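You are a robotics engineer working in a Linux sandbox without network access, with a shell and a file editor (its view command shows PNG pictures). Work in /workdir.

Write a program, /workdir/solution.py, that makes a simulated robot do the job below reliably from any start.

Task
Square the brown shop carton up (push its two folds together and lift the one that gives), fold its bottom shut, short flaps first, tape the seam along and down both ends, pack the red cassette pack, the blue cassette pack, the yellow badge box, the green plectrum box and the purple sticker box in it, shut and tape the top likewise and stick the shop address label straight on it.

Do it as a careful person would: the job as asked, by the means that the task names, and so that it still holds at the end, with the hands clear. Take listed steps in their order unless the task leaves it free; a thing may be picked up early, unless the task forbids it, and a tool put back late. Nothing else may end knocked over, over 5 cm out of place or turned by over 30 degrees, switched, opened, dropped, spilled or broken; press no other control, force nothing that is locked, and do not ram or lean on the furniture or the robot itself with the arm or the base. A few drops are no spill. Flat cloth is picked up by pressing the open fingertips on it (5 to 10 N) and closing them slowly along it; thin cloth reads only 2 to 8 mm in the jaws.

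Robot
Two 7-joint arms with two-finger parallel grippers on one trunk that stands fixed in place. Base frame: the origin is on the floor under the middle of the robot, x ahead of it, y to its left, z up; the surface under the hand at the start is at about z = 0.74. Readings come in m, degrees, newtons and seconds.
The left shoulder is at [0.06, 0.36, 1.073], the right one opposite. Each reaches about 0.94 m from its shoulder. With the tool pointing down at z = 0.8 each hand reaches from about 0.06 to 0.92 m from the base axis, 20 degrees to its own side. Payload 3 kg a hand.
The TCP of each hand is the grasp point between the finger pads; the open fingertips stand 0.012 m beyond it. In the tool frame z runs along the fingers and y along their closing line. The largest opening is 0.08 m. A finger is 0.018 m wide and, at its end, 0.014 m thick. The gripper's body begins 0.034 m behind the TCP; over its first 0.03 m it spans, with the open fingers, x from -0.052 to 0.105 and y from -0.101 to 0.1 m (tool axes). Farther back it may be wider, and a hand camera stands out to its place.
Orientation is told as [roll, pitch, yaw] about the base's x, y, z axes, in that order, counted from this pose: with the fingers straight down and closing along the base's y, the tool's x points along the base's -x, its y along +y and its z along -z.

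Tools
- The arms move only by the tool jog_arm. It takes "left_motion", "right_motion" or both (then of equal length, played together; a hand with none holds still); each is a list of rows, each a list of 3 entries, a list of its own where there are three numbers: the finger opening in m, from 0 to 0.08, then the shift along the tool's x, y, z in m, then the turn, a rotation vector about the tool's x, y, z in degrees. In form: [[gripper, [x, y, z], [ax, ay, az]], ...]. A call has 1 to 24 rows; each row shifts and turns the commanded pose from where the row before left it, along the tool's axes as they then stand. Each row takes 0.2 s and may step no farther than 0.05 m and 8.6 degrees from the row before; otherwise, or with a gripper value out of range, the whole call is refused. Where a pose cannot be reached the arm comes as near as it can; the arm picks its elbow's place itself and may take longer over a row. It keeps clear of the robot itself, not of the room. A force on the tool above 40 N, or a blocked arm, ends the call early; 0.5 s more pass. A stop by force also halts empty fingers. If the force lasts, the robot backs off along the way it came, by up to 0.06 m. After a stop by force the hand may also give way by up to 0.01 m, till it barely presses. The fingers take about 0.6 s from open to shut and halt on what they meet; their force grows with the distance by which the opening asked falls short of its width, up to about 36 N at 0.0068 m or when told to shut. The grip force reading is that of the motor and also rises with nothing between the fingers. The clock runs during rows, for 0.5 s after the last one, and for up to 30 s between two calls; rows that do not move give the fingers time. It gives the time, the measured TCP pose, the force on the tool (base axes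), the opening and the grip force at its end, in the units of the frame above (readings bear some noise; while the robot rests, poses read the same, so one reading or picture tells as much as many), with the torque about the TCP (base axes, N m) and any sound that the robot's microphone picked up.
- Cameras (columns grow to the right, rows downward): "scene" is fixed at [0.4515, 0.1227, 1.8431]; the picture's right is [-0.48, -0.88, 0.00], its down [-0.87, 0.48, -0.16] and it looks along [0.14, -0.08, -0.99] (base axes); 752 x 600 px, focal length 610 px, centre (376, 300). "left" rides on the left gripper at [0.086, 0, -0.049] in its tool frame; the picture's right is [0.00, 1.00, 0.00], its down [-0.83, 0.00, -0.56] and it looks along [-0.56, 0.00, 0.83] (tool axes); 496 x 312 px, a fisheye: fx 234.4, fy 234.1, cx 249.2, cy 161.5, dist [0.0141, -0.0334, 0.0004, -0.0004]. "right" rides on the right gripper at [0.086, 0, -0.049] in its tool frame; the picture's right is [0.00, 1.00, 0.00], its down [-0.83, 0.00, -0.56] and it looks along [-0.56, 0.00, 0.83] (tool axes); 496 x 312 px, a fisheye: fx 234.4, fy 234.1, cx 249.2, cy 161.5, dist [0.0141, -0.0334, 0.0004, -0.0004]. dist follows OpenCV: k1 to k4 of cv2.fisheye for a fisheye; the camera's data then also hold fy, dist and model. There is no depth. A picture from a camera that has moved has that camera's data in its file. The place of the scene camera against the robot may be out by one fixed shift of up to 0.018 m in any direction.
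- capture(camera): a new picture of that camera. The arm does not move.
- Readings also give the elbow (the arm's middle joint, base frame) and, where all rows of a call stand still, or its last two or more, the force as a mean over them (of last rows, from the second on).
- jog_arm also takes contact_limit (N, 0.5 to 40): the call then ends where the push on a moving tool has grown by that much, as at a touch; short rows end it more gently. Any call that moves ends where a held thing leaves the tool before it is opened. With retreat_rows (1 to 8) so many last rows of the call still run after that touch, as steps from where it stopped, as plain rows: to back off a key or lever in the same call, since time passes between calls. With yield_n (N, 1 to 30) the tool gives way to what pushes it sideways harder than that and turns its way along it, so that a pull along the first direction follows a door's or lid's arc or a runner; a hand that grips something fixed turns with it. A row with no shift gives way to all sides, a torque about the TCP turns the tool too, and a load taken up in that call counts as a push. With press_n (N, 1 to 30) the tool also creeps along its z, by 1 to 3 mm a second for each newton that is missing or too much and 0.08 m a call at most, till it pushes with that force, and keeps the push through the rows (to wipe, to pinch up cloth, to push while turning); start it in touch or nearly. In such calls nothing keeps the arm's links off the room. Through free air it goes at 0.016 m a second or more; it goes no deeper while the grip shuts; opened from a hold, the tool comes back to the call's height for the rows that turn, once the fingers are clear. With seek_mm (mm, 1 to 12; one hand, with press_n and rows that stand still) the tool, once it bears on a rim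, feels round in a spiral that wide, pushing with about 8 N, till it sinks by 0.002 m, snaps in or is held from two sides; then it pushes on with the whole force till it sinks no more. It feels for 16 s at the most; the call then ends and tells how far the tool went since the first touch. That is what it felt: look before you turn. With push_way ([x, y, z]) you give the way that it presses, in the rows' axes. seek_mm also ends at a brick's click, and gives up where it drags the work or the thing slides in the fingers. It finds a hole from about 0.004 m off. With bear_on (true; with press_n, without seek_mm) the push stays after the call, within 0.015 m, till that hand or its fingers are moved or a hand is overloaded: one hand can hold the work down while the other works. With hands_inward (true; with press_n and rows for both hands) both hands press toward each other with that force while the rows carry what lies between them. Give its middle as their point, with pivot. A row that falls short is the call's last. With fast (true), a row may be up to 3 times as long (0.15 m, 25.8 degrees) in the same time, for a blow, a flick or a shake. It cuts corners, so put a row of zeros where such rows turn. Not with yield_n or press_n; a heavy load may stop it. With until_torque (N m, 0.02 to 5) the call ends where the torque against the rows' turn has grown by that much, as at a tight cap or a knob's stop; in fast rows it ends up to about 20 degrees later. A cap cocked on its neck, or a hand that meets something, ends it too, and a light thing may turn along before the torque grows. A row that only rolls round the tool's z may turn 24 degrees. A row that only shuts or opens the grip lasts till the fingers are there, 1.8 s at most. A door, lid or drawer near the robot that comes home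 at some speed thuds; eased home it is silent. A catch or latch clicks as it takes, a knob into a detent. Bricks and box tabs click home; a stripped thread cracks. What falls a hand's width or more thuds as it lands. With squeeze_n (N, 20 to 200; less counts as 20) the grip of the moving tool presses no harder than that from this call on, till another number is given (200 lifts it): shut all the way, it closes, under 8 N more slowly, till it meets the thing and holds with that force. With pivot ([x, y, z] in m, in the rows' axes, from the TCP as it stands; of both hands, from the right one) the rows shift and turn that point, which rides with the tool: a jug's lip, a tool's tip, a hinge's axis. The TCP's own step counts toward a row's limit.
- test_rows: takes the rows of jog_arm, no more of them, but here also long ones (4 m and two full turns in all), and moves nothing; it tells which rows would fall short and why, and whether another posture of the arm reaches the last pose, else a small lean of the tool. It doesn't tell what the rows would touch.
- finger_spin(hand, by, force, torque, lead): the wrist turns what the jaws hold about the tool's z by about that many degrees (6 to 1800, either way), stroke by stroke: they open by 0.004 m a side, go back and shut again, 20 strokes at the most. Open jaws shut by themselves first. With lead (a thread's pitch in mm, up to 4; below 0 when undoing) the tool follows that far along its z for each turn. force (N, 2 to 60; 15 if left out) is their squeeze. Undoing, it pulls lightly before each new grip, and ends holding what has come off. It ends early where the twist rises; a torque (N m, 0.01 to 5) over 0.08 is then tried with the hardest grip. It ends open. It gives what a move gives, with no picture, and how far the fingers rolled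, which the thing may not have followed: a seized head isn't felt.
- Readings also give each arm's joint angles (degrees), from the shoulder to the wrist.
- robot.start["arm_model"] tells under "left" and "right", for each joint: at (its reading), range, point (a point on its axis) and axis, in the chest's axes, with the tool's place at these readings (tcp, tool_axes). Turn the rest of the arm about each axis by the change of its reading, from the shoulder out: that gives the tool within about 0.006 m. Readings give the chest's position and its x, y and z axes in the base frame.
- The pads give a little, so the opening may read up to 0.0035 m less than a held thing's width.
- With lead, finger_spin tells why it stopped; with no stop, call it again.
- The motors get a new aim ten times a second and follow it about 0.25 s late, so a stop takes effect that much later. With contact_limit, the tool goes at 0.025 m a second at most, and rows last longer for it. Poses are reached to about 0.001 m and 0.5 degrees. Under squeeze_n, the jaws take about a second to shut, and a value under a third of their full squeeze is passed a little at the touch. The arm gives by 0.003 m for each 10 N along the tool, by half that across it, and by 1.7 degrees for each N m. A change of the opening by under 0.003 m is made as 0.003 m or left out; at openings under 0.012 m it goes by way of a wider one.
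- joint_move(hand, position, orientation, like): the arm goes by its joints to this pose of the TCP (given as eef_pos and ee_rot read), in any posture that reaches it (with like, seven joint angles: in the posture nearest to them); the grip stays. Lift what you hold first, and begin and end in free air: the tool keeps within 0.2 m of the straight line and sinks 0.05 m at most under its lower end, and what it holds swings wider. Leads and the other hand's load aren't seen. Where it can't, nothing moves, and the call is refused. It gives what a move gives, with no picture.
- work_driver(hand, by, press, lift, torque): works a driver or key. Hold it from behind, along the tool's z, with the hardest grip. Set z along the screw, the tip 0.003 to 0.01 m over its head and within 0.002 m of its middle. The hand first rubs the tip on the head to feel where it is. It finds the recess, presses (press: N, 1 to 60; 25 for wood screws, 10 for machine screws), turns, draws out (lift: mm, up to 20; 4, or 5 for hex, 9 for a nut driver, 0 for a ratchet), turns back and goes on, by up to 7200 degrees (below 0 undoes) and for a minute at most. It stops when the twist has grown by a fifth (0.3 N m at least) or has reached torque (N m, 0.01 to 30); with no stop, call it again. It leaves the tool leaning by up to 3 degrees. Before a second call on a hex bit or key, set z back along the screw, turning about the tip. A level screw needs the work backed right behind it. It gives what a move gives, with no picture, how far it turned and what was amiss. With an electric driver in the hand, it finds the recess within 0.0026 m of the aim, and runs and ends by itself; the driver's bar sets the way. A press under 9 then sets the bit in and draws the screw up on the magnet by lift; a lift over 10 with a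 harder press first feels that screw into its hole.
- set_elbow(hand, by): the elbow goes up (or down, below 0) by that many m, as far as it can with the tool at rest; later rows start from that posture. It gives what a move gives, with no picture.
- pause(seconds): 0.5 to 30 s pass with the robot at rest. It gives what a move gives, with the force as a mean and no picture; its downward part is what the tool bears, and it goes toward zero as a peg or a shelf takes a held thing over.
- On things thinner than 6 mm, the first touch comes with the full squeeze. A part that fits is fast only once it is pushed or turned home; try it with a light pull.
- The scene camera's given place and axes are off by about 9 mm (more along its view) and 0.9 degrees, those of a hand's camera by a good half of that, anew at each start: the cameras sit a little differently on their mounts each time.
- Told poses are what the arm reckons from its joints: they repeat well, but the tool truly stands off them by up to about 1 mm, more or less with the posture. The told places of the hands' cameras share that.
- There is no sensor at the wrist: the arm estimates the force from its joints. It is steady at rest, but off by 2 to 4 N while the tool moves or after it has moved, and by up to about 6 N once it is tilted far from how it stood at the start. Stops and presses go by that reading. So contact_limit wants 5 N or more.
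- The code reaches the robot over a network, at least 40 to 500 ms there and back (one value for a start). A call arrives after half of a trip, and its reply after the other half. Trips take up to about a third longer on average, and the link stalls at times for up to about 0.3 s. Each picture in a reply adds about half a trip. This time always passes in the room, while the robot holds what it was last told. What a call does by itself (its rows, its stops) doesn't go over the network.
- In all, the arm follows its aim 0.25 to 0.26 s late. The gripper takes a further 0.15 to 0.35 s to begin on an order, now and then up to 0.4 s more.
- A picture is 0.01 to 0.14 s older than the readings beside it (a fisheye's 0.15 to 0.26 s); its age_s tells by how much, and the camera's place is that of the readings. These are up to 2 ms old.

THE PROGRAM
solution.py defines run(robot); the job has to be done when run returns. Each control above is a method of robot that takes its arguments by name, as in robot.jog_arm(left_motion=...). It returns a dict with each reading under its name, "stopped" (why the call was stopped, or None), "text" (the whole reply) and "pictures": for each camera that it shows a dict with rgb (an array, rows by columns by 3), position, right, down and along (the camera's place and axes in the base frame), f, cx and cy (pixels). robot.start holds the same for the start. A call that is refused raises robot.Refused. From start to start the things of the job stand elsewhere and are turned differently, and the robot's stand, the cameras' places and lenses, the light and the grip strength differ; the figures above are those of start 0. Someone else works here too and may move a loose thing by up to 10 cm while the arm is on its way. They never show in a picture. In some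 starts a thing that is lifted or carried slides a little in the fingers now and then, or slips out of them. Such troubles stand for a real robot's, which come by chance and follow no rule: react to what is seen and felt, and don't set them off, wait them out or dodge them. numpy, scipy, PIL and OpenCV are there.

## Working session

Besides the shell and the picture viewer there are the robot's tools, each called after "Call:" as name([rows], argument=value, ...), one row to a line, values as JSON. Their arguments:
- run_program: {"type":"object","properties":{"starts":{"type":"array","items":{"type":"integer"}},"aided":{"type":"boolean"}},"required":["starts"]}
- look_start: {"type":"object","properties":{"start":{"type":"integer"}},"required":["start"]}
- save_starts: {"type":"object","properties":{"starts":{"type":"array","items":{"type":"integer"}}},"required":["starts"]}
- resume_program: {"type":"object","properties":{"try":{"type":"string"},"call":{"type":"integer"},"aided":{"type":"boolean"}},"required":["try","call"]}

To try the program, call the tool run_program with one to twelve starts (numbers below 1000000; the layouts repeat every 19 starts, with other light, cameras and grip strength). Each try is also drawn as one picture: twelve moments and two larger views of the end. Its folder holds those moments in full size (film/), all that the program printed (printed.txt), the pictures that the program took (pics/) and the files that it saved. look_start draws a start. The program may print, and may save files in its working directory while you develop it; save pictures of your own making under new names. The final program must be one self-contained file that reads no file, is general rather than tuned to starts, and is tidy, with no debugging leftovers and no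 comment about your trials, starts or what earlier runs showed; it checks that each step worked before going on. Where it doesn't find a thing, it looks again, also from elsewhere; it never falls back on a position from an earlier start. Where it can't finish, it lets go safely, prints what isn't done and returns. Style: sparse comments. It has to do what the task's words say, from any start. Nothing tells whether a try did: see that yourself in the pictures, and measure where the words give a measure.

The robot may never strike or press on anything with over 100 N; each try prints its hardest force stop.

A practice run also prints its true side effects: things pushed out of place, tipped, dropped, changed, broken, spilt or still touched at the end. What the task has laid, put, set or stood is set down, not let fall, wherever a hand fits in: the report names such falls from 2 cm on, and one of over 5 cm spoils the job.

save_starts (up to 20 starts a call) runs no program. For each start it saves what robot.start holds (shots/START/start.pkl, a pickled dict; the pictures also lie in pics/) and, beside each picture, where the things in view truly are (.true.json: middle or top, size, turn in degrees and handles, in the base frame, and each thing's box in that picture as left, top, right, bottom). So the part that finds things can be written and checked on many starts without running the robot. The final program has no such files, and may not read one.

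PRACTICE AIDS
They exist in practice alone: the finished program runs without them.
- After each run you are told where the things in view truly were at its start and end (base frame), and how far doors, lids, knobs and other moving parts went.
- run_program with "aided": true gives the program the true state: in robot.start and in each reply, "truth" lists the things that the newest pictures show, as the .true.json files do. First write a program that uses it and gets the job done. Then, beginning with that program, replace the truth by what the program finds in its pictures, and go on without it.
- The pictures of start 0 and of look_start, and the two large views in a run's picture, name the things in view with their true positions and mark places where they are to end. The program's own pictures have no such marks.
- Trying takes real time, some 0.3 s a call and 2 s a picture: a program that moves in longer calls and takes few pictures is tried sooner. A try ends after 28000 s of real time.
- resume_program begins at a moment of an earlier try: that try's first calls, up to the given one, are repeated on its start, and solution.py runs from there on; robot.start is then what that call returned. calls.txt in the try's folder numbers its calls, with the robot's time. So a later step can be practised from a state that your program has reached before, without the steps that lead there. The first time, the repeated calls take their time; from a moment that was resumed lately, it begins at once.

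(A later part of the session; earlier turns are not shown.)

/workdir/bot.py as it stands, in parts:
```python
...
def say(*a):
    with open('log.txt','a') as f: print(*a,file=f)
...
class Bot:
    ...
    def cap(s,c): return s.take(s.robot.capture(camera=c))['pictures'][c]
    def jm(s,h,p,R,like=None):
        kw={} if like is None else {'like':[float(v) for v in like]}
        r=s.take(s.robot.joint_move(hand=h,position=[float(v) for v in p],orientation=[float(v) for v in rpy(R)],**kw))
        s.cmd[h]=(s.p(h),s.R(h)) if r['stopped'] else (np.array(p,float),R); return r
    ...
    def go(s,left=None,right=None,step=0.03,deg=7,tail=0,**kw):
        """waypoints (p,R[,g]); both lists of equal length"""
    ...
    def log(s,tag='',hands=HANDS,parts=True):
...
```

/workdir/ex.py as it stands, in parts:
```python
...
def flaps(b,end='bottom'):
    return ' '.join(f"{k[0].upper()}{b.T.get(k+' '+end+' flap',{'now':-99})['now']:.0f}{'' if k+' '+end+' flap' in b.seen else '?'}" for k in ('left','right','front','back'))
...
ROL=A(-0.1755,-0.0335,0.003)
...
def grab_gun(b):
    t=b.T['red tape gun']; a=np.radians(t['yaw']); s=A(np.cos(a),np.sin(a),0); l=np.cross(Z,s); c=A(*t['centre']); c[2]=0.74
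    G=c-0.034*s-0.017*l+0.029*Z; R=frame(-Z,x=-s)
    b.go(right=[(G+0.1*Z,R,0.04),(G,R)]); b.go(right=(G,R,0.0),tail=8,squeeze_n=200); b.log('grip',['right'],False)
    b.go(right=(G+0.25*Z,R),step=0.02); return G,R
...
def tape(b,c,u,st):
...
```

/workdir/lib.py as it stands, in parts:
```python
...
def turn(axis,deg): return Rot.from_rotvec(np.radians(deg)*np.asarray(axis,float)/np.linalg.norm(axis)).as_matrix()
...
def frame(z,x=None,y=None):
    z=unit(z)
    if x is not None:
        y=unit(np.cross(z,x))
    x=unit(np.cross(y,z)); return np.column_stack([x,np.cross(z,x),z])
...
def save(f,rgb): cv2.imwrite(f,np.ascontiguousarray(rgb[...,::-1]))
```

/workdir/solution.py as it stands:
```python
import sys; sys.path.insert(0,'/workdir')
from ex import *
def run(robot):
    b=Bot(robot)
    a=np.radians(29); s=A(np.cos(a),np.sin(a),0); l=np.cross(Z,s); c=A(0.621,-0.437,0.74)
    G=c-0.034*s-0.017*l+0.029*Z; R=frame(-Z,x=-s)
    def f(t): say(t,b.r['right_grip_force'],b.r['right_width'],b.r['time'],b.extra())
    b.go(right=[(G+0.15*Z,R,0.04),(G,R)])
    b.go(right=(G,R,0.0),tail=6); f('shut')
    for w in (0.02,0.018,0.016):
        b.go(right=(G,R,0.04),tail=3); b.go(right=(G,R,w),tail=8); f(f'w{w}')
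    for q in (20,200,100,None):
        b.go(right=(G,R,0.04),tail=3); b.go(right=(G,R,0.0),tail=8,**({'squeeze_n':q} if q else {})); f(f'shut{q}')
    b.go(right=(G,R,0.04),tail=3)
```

```bash
cd /workdir; ls; cat lib.py; cat bot.py
```

```text
__pycache__
bot.py
ex.py
kin.py
last.sh
lay.py
lib.py
mont.py
orth.py
pics
runs
shots
solution.py
start0
t1.py
v
import numpy as np, cv2, json, pickle, os
from scipy.spatial.transform import Rotation as Rot
R0=np.diag([-1.,1,-1])
A=lambda *v: np.array(v,float)
X,Y,Z=np.eye(3)
def rot(r,p=None,y=None):
    if p is not None: r=[r,p,y]
    return Rot.from_euler('xyz',r,degrees=True).as_matrix()@R0
def rpy(R): return Rot.from_matrix(R@R0).as_euler('xyz',degrees=True)
def turn(axis,deg): return Rot.from_rotvec(np.radians(deg)*np.asarray(axis,float)/np.linalg.norm(axis)).as_matrix()
def unit(v): v=np.asarray(v,float); return v/np.linalg.norm(v)
def frame(z,x=None,y=None):
    z=unit(z)
    if x is not None:
        y=unit(np.cross(z,x))
    x=unit(np.cross(y,z)); return np.column_stack([x,np.cross(z,x),z])
def project(cam,P):
    P=np.asarray(P,float); M=np.array([cam['right'],cam['down'],cam['along']])
    q=(P-cam['position'])@M.T
    if cam.get('model')=='fisheye':
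        r=np.hypot(q[...,0],q[...,1])+1e-12; t=np.arctan2(r,q[...,2]); k=cam['dist']; t2=t*t
        d=t*(1+t2*(k[0]+t2*(k[1]+t2*(k[2]+t2*k[3]))))
        d=np.where(t>1.3,10,d)
        return np.stack([cam['cx']+cam['f']*d*q[...,0]/r,cam['cy']+cam['fy']*d*q[...,1]/r],-1)
    z=np.maximum(q[...,2],1e-3)
    return np.stack([cam['cx']+cam['f']*q[...,0]/z,cam['cy']+cam['f']*q[...,1]/z],-1)
def ray(cam,uv):
    uv=np.asarray(uv,float); M=np.array([cam['right'],cam['down'],cam['along']])
    a=(uv[...,0]-cam['cx'])/cam['f']; b=(uv[...,1]-cam['cy'])/cam.get('fy',cam['f'])
    if cam.get('model')=='fisheye':
        d=np.hypot(a,b)+1e-12; t=d.copy(); k=cam['dist']
        for _ in range(12):
            t2=t*t; t=d/(1+t2*(k[0]+t2*(k[1]+t2*(k[2]+t2*k[3]))))
        q=np.stack([np.sin(t)*a/d,np.sin(t)*b/d,np.cos(t)],-1)
    else:
        q=np.stack([a,b,np.ones_like(a)],-1); q/=np.linalg.norm(q,axis=-1,keepdims=True)
    return q@M
def onplane(cam,uv,z):
    d=ray(cam,uv); return cam['position']+d*((z-cam['position'][2])/d[...,2])[...,None]
def ortho(cam,o,u,v,w,h,res):
    g=np.asarray(o)+np.arange(int(w/res))[None,:,None]*res*np.asarray(u)+np.arange(int(h/res))[:,None,None]*res*np.asarray(v)
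    m=project(cam,g).astype(np.float32)
    return cv2.remap(cam['rgb'],m[...,0],m[...,1],cv2.INTER_CUBIC)
def loadpic(f):
    f=f.rsplit('.',1)[0] if f.endswith(('.png','.json')) else f
    c=json.load(open(f+'.json'))
    for k in ['position','right','down','along']: c[k]=np.array(c[k])
    c['rgb']=cv2.imread(f+'.png')[...,::-1].copy(); return c
def save(f,rgb): cv2.imwrite(f,np.ascontiguousarray(rgb[...,::-1]))
from lib import *
HANDS=('left','right')
def say(*a):
    with open('log.txt','a') as f: print(*a,file=f)
class Abort(Exception): pass
class Bot:
    strict=True
    def __init__(s,robot):
        s.robot=robot; s.T={}; s.take(robot.start); s.g={h:min(0.08,s.r[h+'_width']) for h in HANDS}
        s.cmd={h:(s.p(h),s.R(h)) for h in HANDS}
    def take(s,r):
        if 'left_eef_pos' in r: s.r=r
        s.seen=set()
        for t in r.get('truth',[]):
            n=t['name'].replace('brown shop carton ','').replace('brown shop ',''); s.T[n]=t; s.seen.add(n)
        return r
    def p(s,h): return np.array(s.r[h+'_eef_pos'])
    def R(s,h): return rot(s.r[h+'_ee_rot'])
    def F(s,h): return np.array(s.r[h+'_force'])
    def cap(s,c): return s.take(s.robot.capture(camera=c))['pictures'][c]
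    def jm(s,h,p,R,like=None):
        kw={} if like is None else {'like':[float(v) for v in like]}
        r=s.take(s.robot.joint_move(hand=h,position=[float(v) for v in p],orientation=[float(v) for v in rpy(R)],**kw))
        s.cmd[h]=(s.p(h),s.R(h)) if r['stopped'] else (np.array(p,float),R); return r
    def pause(s,t): return s.take(s.robot.pause(seconds=t))
    def go(s,left=None,right=None,step=0.03,deg=7,tail=0,**kw):
        """waypoints (p,R[,g]); both lists of equal length"""
        W={h:([w] if isinstance(w,tuple) else w) for h,w in (('left',left),('right',right)) if w is not None}
        cur={h:s.cmd[h] for h in W}; path={h:[] for h in W}
        for k in range(len(next(iter(W.values())))):
            n=1; tg={}
            for h in W:
                w=W[h][k]; p=cur[h][0] if w[0] is None else np.asarray(w[0],float); R=cur[h][1] if w[1] is None else w[1]
                if len(w)>2: s.g[h]=w[2]
                rv=Rot.from_matrix(cur[h][1].T@R).as_rotvec(); tg[h]=(p,R,rv)
                n=max(n,int(np.ceil(np.linalg.norm(p-cur[h][0])/step-0.05)),int(np.ceil(np.degrees(np.linalg.norm(rv))/deg-0.05)))
            for h in W:
                p,R,rv=tg[h]
                for i in range(1,n+1):
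                    path[h].append((cur[h][0]+(p-cur[h][0])*i/n,cur[h][1]@Rot.from_rotvec(rv*i/n).as_matrix(),s.g[h]))
                cur[h]=(p,R)
        for h in W: path[h]+=[path[h][-1]]*tail
        N=len(next(iter(path.values()))); m=int(np.ceil(N/np.ceil(N/24)))
        for i in range(0,N,m):
            args={}
            for h in W:
                p0,Rp=s.cmd[h]; rows=[]
                for p,R,g in path[h][i:i+m]:
                    d=Rp.T@(p-p0); rv=np.degrees(Rot.from_matrix(Rp.T@R).as_rotvec())
                    d*=min(1,0.0495/(np.linalg.norm(d)+1e-9)); rv*=min(1,8.5/(np.linalg.norm(rv)+1e-9))
                    rows.append([float(g),[float(v) for v in d],[float(v) for v in rv]])
                    p0=p0+Rp@d; Rp=Rp@Rot.from_rotvec(np.radians(rv)).as_matrix()
                args[h+'_motion']=rows; s.cmd[h]=(p0,Rp)
            r=s.take(s.robot.jog_arm(**args,**kw))
            if r['stopped']:
                say('   STOP',r['stopped'][:110])
                for h in W: s.cmd[h]=(s.p(h),s.R(h))
                if 'contact_limit' not in kw and s.strict: s.log('abort'); raise Abort()
                return r
            for h in W:
                e=np.linalg.norm(s.p(h)-path[h][min(N,i+m)-1][0])
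                if e>0.004+0.0005*np.linalg.norm(s.F(h)) or 'press_n' in kw or 'yield_n' in kw:
                    say('   off',h,round(e,4),[l for l in r['text'].split('\n') if 'short' in l]); s.cmd[h]=(s.p(h),s.R(h))
                    if s.strict and e>0.012 and 'press_n' not in kw: s.log('abort'); say(s.r[h+'_joint angles']); raise Abort()
        return r
    def extra(s):
        keys=('time','eef_pos','ee_rot','force','torque','width','joint angles','elbow','chest','joints allow','stops so far','stopped in')
        return [l for l in s.r['text'].split('\n') if not any(k in l.split(':')[0] for k in keys)]
    def log(s,tag='',hands=HANDS,parts=True):
        o=f"{s.r['time']:.1f} {tag}"
        for h in hands: o+=f" |{h[0].upper()} "+','.join(f'{v*1000:.0f}' for v in s.p(h))+' F'+','.join(f'{v:.0f}' for v in s.F(h))+f" w{s.r[h+'_width']*1000:.0f}"
        if parts:
            ab=lambda n:''.join(w[0] for w in n.split()[:2]).upper()
            o+=' | '+' '.join(f"{ab(n)}{t['now']:.0f}" for n,t in sorted(s.T.items()) if 'now' in t and n in s.seen)
            if 'inside' in s.seen: t=s.T['inside']; o+=f" in{t['top']} {t['yaw']}"
        say(o,*s.extra())
```

```bash
cd /workdir; cat ex.py; cat kin.py; cat last.sh; cat mont.py
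```

```text
from bot import *
I=np.interp
def carton(b):
    """centre and axes (u: left->right wall, n: front->back wall, w: bottom->top) from truth"""
    if not {'left wall','right wall'}<=b.seen: b.cap('scene')
    T=b.T; P=lambda n:A(*T[n]['centre'])
    c=(P('left wall')+P('right wall'))/2; u=unit(P('right wall')-P('left wall'))
    w=-unit(T['left wall']['axis']); w=unit(w-u*(w@u)); return c,u,np.cross(u,w),w
def flaps(b,end='bottom'):
    return ' '.join(f"{k[0].upper()}{b.T.get(k+' '+end+' flap',{'now':-99})['now']:.0f}{'' if k+' '+end+' flap' in b.seen else '?'}" for k in ('left','right','front','back'))
TIP=np.array([[x,y,0.012] for x in (-0.009,0.009) for y in (-0.012,0.012)])
def touch(P,R,into):
    """TCP pose that puts the foremost corner of the shut fingers at P"""
    k=np.argmax(TIP@R.T@into); return P-R@TIP[k],R
def pinch(u,P,gap,al=25,side=0.15):
    v=np.cross(Z,u); o={}; a=np.radians(al)
    for h,out in (('left',-u),('right',u)):
        R=frame(-(np.cos(a)*out+np.sin(a)*Z-side*v),x=Z)
        o[h]=touch(P+out*(0.113+gap),R,-out)+(0.0,)
    return o
def both(b,seq,**kw): return b.go(**{h:[s[h] for s in seq] for h in HANDS},**kw)
def side_hand(out,al,e=None,ro=0):
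    """pointing inward along -out, al below level, camera up, the finger on side e raised by roll ro"""
    a=np.radians(al); R=frame(-(np.cos(a)*out+np.sin(a)*Z),x=Z)
    if ro: R=turn(np.cross(e,R[:,0])*1.0,ro)@R
    return R
def finger(R,w,f):
    """tip corners, from the TCP, of the finger on side f"""
    s=np.sign(R[:,1]@f)
    return np.array([R@A(x,s*(w/2+y),0.012) for x in (-0.009,0.009) for y in (0,0.0135)])
ROL=A(-0.1755,-0.0335,0.003)
def gun_pose(P,u,phi):
    """right TCP pose with the roller's centre at P, travel along -u, handle leaning phi to the leading side"""
    a=np.radians(phi); R=frame(np.cross(Z,u),x=Z*np.cos(a)-u*np.sin(a)); return P-R@ROL,R
def grab_gun(b):
    t=b.T['red tape gun']; a=np.radians(t['yaw']); s=A(np.cos(a),np.sin(a),0); l=np.cross(Z,s); c=A(*t['centre']); c[2]=0.74
    G=c-0.034*s-0.017*l+0.029*Z; R=frame(-Z,x=-s)
    b.go(right=[(G+0.1*Z,R,0.04),(G,R)]); b.go(right=(G,R,0.0),tail=8,squeeze_n=200); b.log('grip',['right'],False)
    b.go(right=(G+0.25*Z,R),step=0.02); return G,R
def flat(b,z=0.869):
    c,u,n,w=carton(b); u[2]=0; u=unit(u); c[2]=z; return c,u,np.cross(Z,u)
def flat(b,z=0.869):
    t=b.T['carton']; a=np.radians(t['yaw']); u=A(np.cos(a),np.sin(a),0); v=np.cross(Z,u); c=A(*t['centre'])
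    k=b.T['back wall']; s=np.sign((A(*k['centre'])-c)@v)
    c=(c+A(*k['centre']))/2 if 'back wall' in b.seen else c+0.0815*s*v
    c[2]=z; return c,u,v
def at(c,u,h,long,ang,side,up=0,gap=0,d=0.018):
    v=np.cross(Z,u); s=1 if h=='right' else -1
    out=s*v if long else s*u; hinge=c+(0.08*out+0.048*Z+s*0.025*u if long else 0.11*out+0.044*Z)
    a=np.radians(ang); e=Z*np.cos(a)+out*np.sin(a); nn=side*(out*np.cos(a)-Z*np.sin(a))
    R=frame(-Z-s*u*0.25-(0.25*out if long else 0.4*out*(side>0)),x=s*u)
    k=R@A(*(np.sign(R.T@-nn)[:2]*((0,0.0145) if long else (0.009,0))),0.012)
    P=hinge+(0.08*e+d*R[:,2] if R[:,2]@nn>0 else (0.08-d)*e)+0.0015*nn
    if side>0: gap+=I(ang,[35,80],[0,0.014])
    return P-k+up*Z+gap*side*out,R,0.0
LIKE={'left':[-10,-12,22,152,95,60,46],'right':[10,-12,-22,152,70,60,46]}
def shut(b,c,u,st,a0=0):
    v=np.cross(Z,u); e=-v
    def strad(h,phi,w=0.08,ro=None,lift=0.0,back=0.0):
        ro=ro or I(phi,[30,92],[18,36]); out=u if h=='right' else -u; a=np.radians(phi); R=side_hand(out,15,e,ro); nn=out*np.cos(a)+Z*np.sin(a)
        r=I(phi,[0,90],[0.04,0.022])
        P=c+0.11*out+0.044*Z+r*(Z*np.cos(a)-out*np.sin(a))+(0.003+lift-0.004*np.sin(a)**4)*nn
        K=finger(R,w,-e); k=K[np.argmin(K@nn)]; p=P-k
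        p=p+e*(0.026-(p+K.mean(0)-c)@e)
        return p+back*out,R,w
    two=lambda *a,**k:{h:strad(h,*a,**k) for h in HANDS}
    for h in HANDS: p,R,g=strad(h,a0,lift=0.05); b.jm(h,p+0.12*Z,R,like=LIKE[h])
    both(b,[two(a0,lift=0.05),two(a0,lift=0.004)]); st('ready'); say(b.r['left_joint angles'],b.r['right_joint angles'])
    for a0,a1 in [(a0,20),(20,45),(45,92)]:
        both(b,[two(x) for x in np.linspace(a0,a1,7)],step=0.006,tail=2); st(f'at{a1}')
    for ro,w in [(42,0.066),(48,0.054),(54,0.043),(58,0.033),(60,0.024),(60,0.016)]:
        both(b,[two(92,w,ro)],deg=3,tail=2); st(f'w{w:.3f}')
    def leave(h):
        b.go(**{h:[strad(h,92,x,60) for x in (0.022,0.028,0.034)]},tail=2)
        b.go(**{h:strad(h,92,0.034,60,lift=0.008)},step=0.005)
        b.go(**{h:strad(h,92,0.034,60,lift=0.008,back=0.07)},step=0.01); st('out')
    leave('left')
    R=frame(-Z+0.3*u,x=-u)
    def hold(be,up=0.0,out=0.0,r=0.066,at=-0.02):
        a=np.radians(be); nn=v*np.cos(a)+Z*np.sin(a)
        P=c+at*u+0.08*v+0.048*Z+r*(Z*np.cos(a)-v*np.sin(a))+(0.003+out)*nn
        w=min(0.08,2*((P-c)@v))
        return P-R@A(0.009,0,0.012)-v*w/2+up*Z,R,w
    b.go(left=(b.cmd['left'][0]+0.12*Z-0.03*u,None))
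    b.jm('left',hold(0,0.1,0.01)[0]-0.08*u,R,like=[7,14,32,114,-9,55,-46])
    b.go(left=[hold(0,0.05,0.02),hold(0,0,0.02)],step=0.02); st('behind')
    b.go(left=[hold(x) for x in np.linspace(0,60,13)],step=0.006,tail=2); st(f'far')
    leave('right')
    b.go(left=[hold(x) for x in np.linspace(60,94,8)],step=0.006,tail=2); st(f'both')
    p,R=b.cmd['left']
    b.go(left=[(p+0.02*Z,R,0.04),(p+0.04*Z,R,0.07),(p+0.1*Z,R,0.08)],step=0.005); st('free')
def rehold(b,c,u,st):
    v=np.cross(Z,u); R=frame(-Z+0.5*u,x=-u)
    def hold(be,up=0.0,r=0.066):
        a=np.radians(be); nn=v*np.cos(a)+Z*np.sin(a)
        P=c-0.075*u+0.08*v+0.048*Z+r*(Z*np.cos(a)-v*np.sin(a))+0.003*nn
        w=min(0.08,2*((P-c)@v))
        return P-R@A(0.009,0,0.012)-v*w/2+up*Z,R,w
    b.go(left=[hold(38,0.05),hold(38)])
    b.go(left=[hold(x) for x in np.linspace(45,92,8)]+[hold(92,-0.004)],step=0.006,tail=2); st('shut')
def tape(b,c,u,st):
    v=np.cross(Z,u); G=lambda s,h,phi:gun_pose(c+s*u+h*Z,u,phi); ph=8
    b.jm('right',*G(0.14,0.12,ph),like=[20,-42,3,164,-146,37,-34]); say(b.r['right_joint angles'])
    b.go(right=[G(0.14,0.0,ph)],step=0.02); say(b.r['right_joint angles'])
    b.go(right=[G(0.120,0.0,ph),G(0.120,0.051,ph)]+[G(0.113+r*np.cos(a),0.051+r*np.sin(a),ph) for a,r in zip(np.radians([30,60,90]),[0.008,0.009,0.009])]+[G(0.045,0.060,ph)],step=0.008,tail=2); st('top')
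    p,R=b.cmd['left']; RV=frame(-Z,x=-u); park=c-0.36*u+0.36*Z+0.1*v
    b.go(left=[(p+0.03*Z,R),(p+0.1*Z-0.2*u,RV),(park,RV,0.07)],step=0.03); st('left away')
    b.go(right=[G(s,0.060,ph) for s,ph in [(0.0,25),(-0.05,45),(-0.1,55)]],step=0.01,deg=3,tail=2); st('along')
    top=c+0.063*Z+0.06*u
    b.go(left=[(top+0.28*Z+0.03*v,RV),(top+0.008*Z,RV)]); b.go(left=(top-0.008*Z,RV),step=0.004,tail=2); st('hold')
    b.go(right=[G(-0.113+r*np.cos(a),0.051+r*np.sin(a),ph) for a,r,ph in zip(np.radians([90,120,150,180]),[0.009,0.012,0.013,0.012],[58,62,66,70])]+[G(-0.120,0.042,70)],step=0.004,tail=2); st('corner')
    b.go(right=G(-0.120,-0.005,70),step=0.008,tail=2); st('down'); say(b.r['right_joint angles'])
    for ph in [55,48,42,38,34]:
        b.go(right=G(-0.121,-0.005,ph),step=0.005,deg=3,tail=2); st(f'ph{ph}')
        if 'snap' in b.r['text']: break
    b.go(right=G(-0.16,0.01,50),step=0.01); st('off')
    b.go(left=[(top+0.28*Z+0.03*v,RV),(park,RV)])
    b.go(right=[G(-0.16,0.12,45),G(0.1,0.12,20)]); st('back')
from lib import *
def rod(a,t):
    K=np.array([[0,-a[2],a[1]],[a[2],0,-a[0]],[-a[1],a[0],0]]); return np.eye(3)+np.sin(t)*K+(1-np.cos(t))*K@K
class Arm:
    def __init__(s,start,h):
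        m=start['arm_model'][h]; C=np.array(start['chest axes']).T; o=np.array(start['chest position'])
        s.q0=np.radians(m['at']); s.lim=np.radians(m['range']); s.pt=np.array(m['point'])@C.T+o
        s.ax=np.array([unit(a) for a in m['axis']])@C.T; s.tcp=C@m['tcp']+o; s.R=C@np.array(m['tool_axes']).T; s.h=h
    def fk(s,q):
        M=np.eye(3); t=np.zeros(3); P=[];Ax=[]
        for i in range(7):
            p=M@s.pt[i]+t; a=M@s.ax[i]; P.append(p); Ax.append(a)
            Q=rod(a,q[i]-s.q0[i]); M=Q@M; t=Q@(t-p)+p
        return M@s.tcp+t,M@s.R,np.array(P),np.array(Ax)
    def ik(s,p,R,q,n=40,push=0.0,pref=None):
        q=np.array(q,float); mid=s.lim.mean(1); half=(s.lim[:,1]-s.lim[:,0])/2
        for it in range(n):
            t,M,P,Ax=s.fk(q); e=np.r_[p-t,0.3*Rot.from_matrix(R@M.T).as_rotvec()]; err=np.linalg.norm(e)
            if err<3e-4 and (not push or it>n-8): break
            J=np.vstack([np.cross(Ax,t-P).T,0.3*Ax.T]); Ji=J.T@np.linalg.inv(J@J.T+1e-4*np.eye(6))
            dq=Ji@e
            if push and it<n-10:
                g=-((q-mid)/half)**7/half*push
                if pref is not None: g=g+0.1*(pref-q)
                dq+=(np.eye(7)-Ji@J)@g
            q=np.clip(q+dq*min(1,0.4/np.abs(dq).max()),*s.lim.T)
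        return q,err
    def margin(s,q): return np.degrees(np.minimum(q-s.lim[:,0],s.lim[:,1]-q))
    def track(s,poses,q=None,push=0.3):
        q=s.q0 if q is None else q; out=[]; p0,R0=s.fk(q)[:2]
        for w in poses:
            rv=Rot.from_matrix(R0.T@w[1]).as_rotvec(); n=int(max(np.linalg.norm(w[0]-p0)/0.06,np.linalg.norm(rv)/0.25))+1
            for i in range(1,n+1):
                q,e=s.ik(p0+(w[0]-p0)*i/n,R0@Rot.from_rotvec(rv*i/n).as_matrix(),q,n=24,push=push)
            p0,R0=w[:2]; out.append((q,e))
        return out
    def show(s,poses,q=None):
        for q,e in s.track(poses,q):
            m=s.margin(q); print(s.h,np.degrees(q).round().astype(int),'err %.0f'%(e*1000),'margin j%d %.0f'%(m.argmin()+1,m.min()),'elbow',s.fk(q)[2][3].round(2))
        return q
def arms(k=17):
    s=pickle.load(open(f'/workdir/shots/{k}/start.pkl','rb')); return {h:Arm(s,h) for h in ('left','right')}
d=$(ls -d runs/* | tail -1); echo $d $(date +%H:%M); cut -c1-${2:-240} $d/log.txt | tail -${1:-70}
import sys
from PIL import Image, ImageDraw
def mont(files,out,cols=2,scale=1.5):
    ims=[Image.open(f).convert('RGB') for f in files]
    w=int(max(i.width for i in ims)*scale);h=int(max(i.height for i in ims)*scale)
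    rows=(len(ims)+cols-1)//cols
    M=Image.new('RGB',(w*cols,h*rows))
    for k,(i,f) in enumerate(zip(ims,files)):
        i=i.resize((int(i.width*scale),int(i.height*scale)),Image.LANCZOS)
        ImageDraw.Draw(i).text((3,3),f.split('/')[-1],fill=(255,255,0))
        M.paste(i,((k%cols)*w,(k//cols)*h))
    M.save(out)
if __name__=='__main__':
    mont(sys.argv[4:],sys.argv[1],int(sys.argv[2]),float(sys.argv[3]))
```

```bash
cd /workdir
for n in 064 065 066; do echo "#### $n"; cat runs/${n}_start17/solution.py; done; cat runs/066_start17/log.txt | cut -c1-200
```

```text
#### 064
import sys; sys.path.insert(0,'/workdir')
from ex import *
def run(robot):
    b=Bot(robot); b.g={'left':0.0,'right':0.0}
    c=A(0.4675,-0.079,0.790); cy=-90.3; a=np.radians(cy); u=A(np.cos(a),np.sin(a),0); v=np.cross(Z,u)
    def st(t): b.log(t,parts=False); say('   ',flaps(b,'top'),b.T['carton']['centre'],b.T['carton']['yaw'])
    b.cap('scene')
    for long,a0,a1 in ((True,80,-13),(False,88,-2)):
        L=lambda *a,**k:{h:at(c,u,h,long,*a,**k) for h in HANDS}
        both(b,[L(a0,1,0.13),L(a0,1)])
        both(b,[L(x,1) for x in np.linspace(a0,a1,16)],step=0.01,tail=2); st(f'a{a1}')
        both(b,[L(x,1) for x in (10,20,30)]+[L(30,1,0.13,0.005)]); st('rel')
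    b.cap('scene'); c,u,v=flat(b,0.790)
    shut(b,c,u,st,-25)
    b.go(right=(b.cmd['right'][0]+0.1*u+0.15*Z,None,0.08))
    b.jm('right',A(0.42,-0.4,1.0),rot(0,20,0),like=[25,-1,-1,131,0,50,24]); b.cap('right'); b.cap('scene')
    c,u,v=flat(b,0.790); rehold(b,c,u,st)
    G,R=grab_gun(b); b.cap('scene'); c,u,v=flat(b,0.790)
    tape(b,c,u,st)
    b.jm('right',G+0.25*Z,R,like=[25,-1,-1,131,0,50,24])
    b.go(right=[(G+0.02*Z,R)]); b.go(right=[(G-0.002*Z,R)],step=0.004,tail=2)
    b.go(right=(G,R,0.04),tail=4); b.go(right=(G+0.2*Z,R)); save('/workdir/v/a.png',b.cap('scene')['rgb'])
#### 065
import sys; sys.path.insert(0,'/workdir')
from ex import *
def run(robot):
    b=Bot(robot); b.g={'left':0.028,'right':0.08}; b.cmd['left']=(b.cmd['left'][0]-0.006*Z,b.cmd['left'][1])
    def st(t): b.log(t,parts=False); say('   ',flaps(b,'top'),b.T['carton']['centre'],b.T['carton']['yaw'])
    b.cap('scene'); b.T['red tape gun']={'centre':[0.622,-0.436,0.769],'yaw':29}
    G,R=grab_gun(b); c=A(0.467,-0.076,0.790); u=-Y
    tape(b,c,u,st)
    b.jm('right',G+0.25*Z,R,like=[25,-1,-1,131,0,50,24])
    b.go(right=[(G+0.02*Z,R)]); b.go(right=[(G-0.002*Z,R)],step=0.004,tail=2)
    b.go(right=(G,R,0.04),tail=4); b.go(right=(G+0.2*Z,R)); save('/workdir/v/a.png',b.cap('scene')['rgb'])
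#### 066
import sys; sys.path.insert(0,'/workdir')
from ex import *
def run(robot):
    b=Bot(robot); b.g={'left':0.028,'right':0.08}; b.cmd['left']=(b.cmd['left'][0]-0.006*Z,b.cmd['left'][1])
    a=np.radians(29); s=A(np.cos(a),np.sin(a),0); l=np.cross(Z,s); c=A(0.622,-0.436,0.74)
    pics=[]
    def look(t):
        pics.append(b.cap('right')['rgb']); b.log(t,['right'],False); say(b.r['right_grip_force'],b.r['right_wrist_torque'],b.T.get('red tape gun') if 'red tape gun' in b.seen else None)
    for pit in (0,18):
        G=c-0.034*s-0.017*l+0.029*Z; R=turn(l,-pit)@frame(-Z,x=-s); say(R.round(2))
        b.go(right=[(G+0.1*Z,R,0.04),(G,R)]); b.go(right=(G,R,0.0),tail=6,squeeze_n=200); look('grip')
        b.go(right=(G,R),tail=4); look('wait')
        b.go(right=(G+0.05*Z,R),step=0.01,tail=2); look('up')
        b.go(right=(G+0.05*Z,R),tail=8,squeeze_n=20); look('soft')
        b.go(right=(G,R),step=0.01,tail=2); b.go(right=(G,R,0.04),tail=4); b.go(right=(G+0.1*Z,R))
    save('/workdir/v/a.png',np.vstack([np.hstack(pics[:4]),np.hstack(pics[4:])]))
[[-0.87 -0.48  0.  ]
 [-0.48  0.87  0.  ]
 [ 0.    0.   -1.  ]]
602.1 grip |R 600,-467,769 F-1,0,-0 w22
21.9 [-0.31, 0.11, 0.03] {'name': 'red tape gun', 'centre': [0.621, -0.435, 0.769], 'size': [0.307, 0.125, 0.058], 'yaw': 29.0, 'tilt': 0, 'foot_top_z': [0.74, 0.798], 'handles': [[0.548, -0.496, 0.76
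603.8 wait |R 600,-467,768 F-1,1,-0 w22
22.5 [-0.36, 0.04, 0.05] {'name': 'red tape gun', 'centre': [0.622, -0.435, 0.769], 'size': [0.307, 0.125, 0.058], 'yaw': 29.0, 'tilt': 0, 'foot_top_z': [0.74, 0.798], 'handles': [[0.548, -0.496, 0.76
606.1 up |R 601,-468,819 F-2,1,-6 w22
21.7 [-0.33, -0.09, -0.09] {'name': 'red tape gun', 'centre': [0.622, -0.436, 0.819], 'size': [0.307, 0.125, 0.058], 'yaw': 29.0, 'tilt': 0, 'foot_top_z': [0.79, 0.849], 'handles': [[0.549, -0.496, 0.
608.6 soft |R 601,-468,819 F-2,1,-6 w22
21.4 [-0.33, -0.11, -0.11] {'name': 'red tape gun', 'centre': [0.622, -0.436, 0.819], 'size': [0.307, 0.125, 0.058], 'yaw': 29.0, 'tilt': 0, 'foot_top_z': [0.789, 0.849], 'handles': [[0.549, -0.496, 0
[[-0.83 -0.48  0.27]
 [-0.46  0.87  0.15]
 [-0.31  0.   -0.95]]
618.5 grip |R 600,-467,768 F-1,1,2 w22
22.0 [-0.03, -0.27, 0.15] {'name': 'red tape gun', 'centre': [0.622, -0.435, 0.769], 'size': [0.307, 0.125, 0.058], 'yaw': 29.0, 'tilt': 0, 'foot_top_z': [0.74, 0.798], 'handles': [[0.549, -0.496, 0.7
620.2 wait |R 600,-467,768 F-1,1,1 w22
22.3 [-0.22, 0.19, 0.1] {'name': 'red tape gun', 'centre': [0.622, -0.435, 0.769], 'size': [0.307, 0.125, 0.058], 'yaw': 29.0, 'tilt': 0, 'foot_top_z': [0.74, 0.798], 'handles': [[0.549, -0.496, 0.769
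622.4 up |R 601,-467,819 F-2,1,-4 w22
22.0 [-0.51, -0.39, 0.02] {'name': 'red tape gun', 'centre': [0.622, -0.435, 0.819], 'size': [0.307, 0.125, 0.058], 'yaw': 29.0, 'tilt': 0, 'foot_top_z': [0.789, 0.849], 'handles': [[0.549, -0.496, 0.
624.9 soft |R 601,-467,819 F-2,1,-4 w22
22.5 [-0.51, -0.39, 0.01] {'name': 'red tape gun', 'centre': [0.622, -0.435, 0.819], 'size': [0.307, 0.125, 0.058], 'yaw': 29.0, 'tilt': 0, 'foot_top_z': [0.789, 0.849], 'handles': [[0.549, -0.496, 0.
```

View /workdir/start0/pics/000_scene.png

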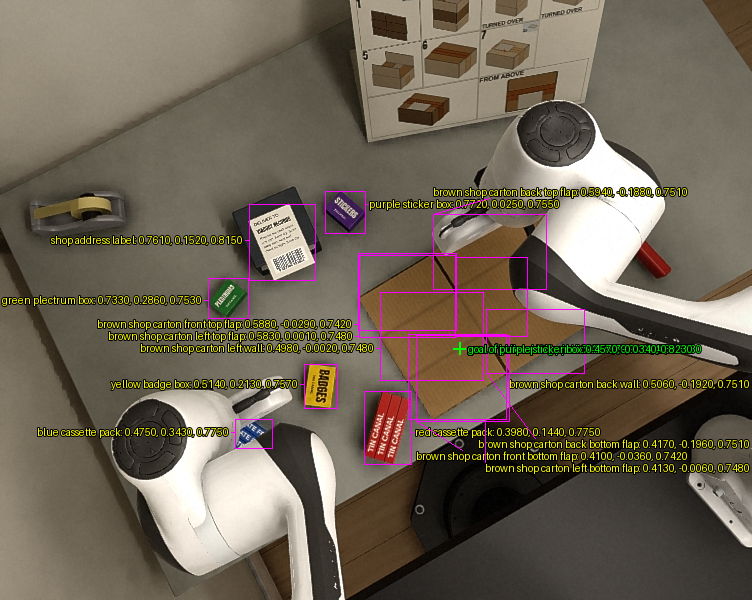

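```bash
cd /workdir; python - <<'E'
import re
s=open('ex.py').read()
s=s.replace("x=Z*np.cos(a)-u*np.sin(a)); return P-R@ROL,R","x=Z*np.cos(a)-u*np.sin(a)); return P-R@ROL,R@turn(Y,-18)")
s=s.replace("R=frame(-Z,x=-s)\n    b.go(right=[(G+0.1*Z,R,0.04)","R=frame(-Z,x=-s)@turn(Y,-18)\n    b.go(right=[(G+0.1*Z,R,0.04)")
open('ex.py','w').write(s)
E
cat > solution.py <<'E'
import sys; sys.path.insert(0,'/workdir')
from ex import *
def run(robot):
    b=Bot(robot); b.g={'left':0.028,'right':0.08}; b.cmd['left']=(b.cmd['left'][0]-0.006*Z,b.cmd['left'][1])
    pics=[]
    def st(t):
        b.log(t,parts=False); say('   ',flaps(b,'top'),b.T['carton']['centre'],b.T['carton']['yaw'],b.r['right_wrist_torque'])
        if t in('grab','top','down','back'): pics.append(b.cap('right')['rgb'])
    b.cap('scene'); b.T['red tape gun']={'centre':[0.622,-0.436,0.769],'yaw':29}
    G,R=grab_gun(b); c=A(0.467,-0.076,0.790); u=-Y; st('grab')
    try: tape(b,c,u,st)
    finally: save('/workdir/v/b.png',np.hstack(pics))
    b.jm('right',G+0.25*Z,R,like=[25,-1,-1,131,0,50,24])
    b.go(right=[(G+0.02*Z,R)]); b.go(right=[(G-0.002*Z,R)],step=0.004,tail=2)
    b.go(right=(G,R,0.04),tail=4); b.go(right=(G+0.2*Z,R)); save('/workdir/v/a.png',b.cap('scene')['rgb'])
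E
```

```text
(no output)
```

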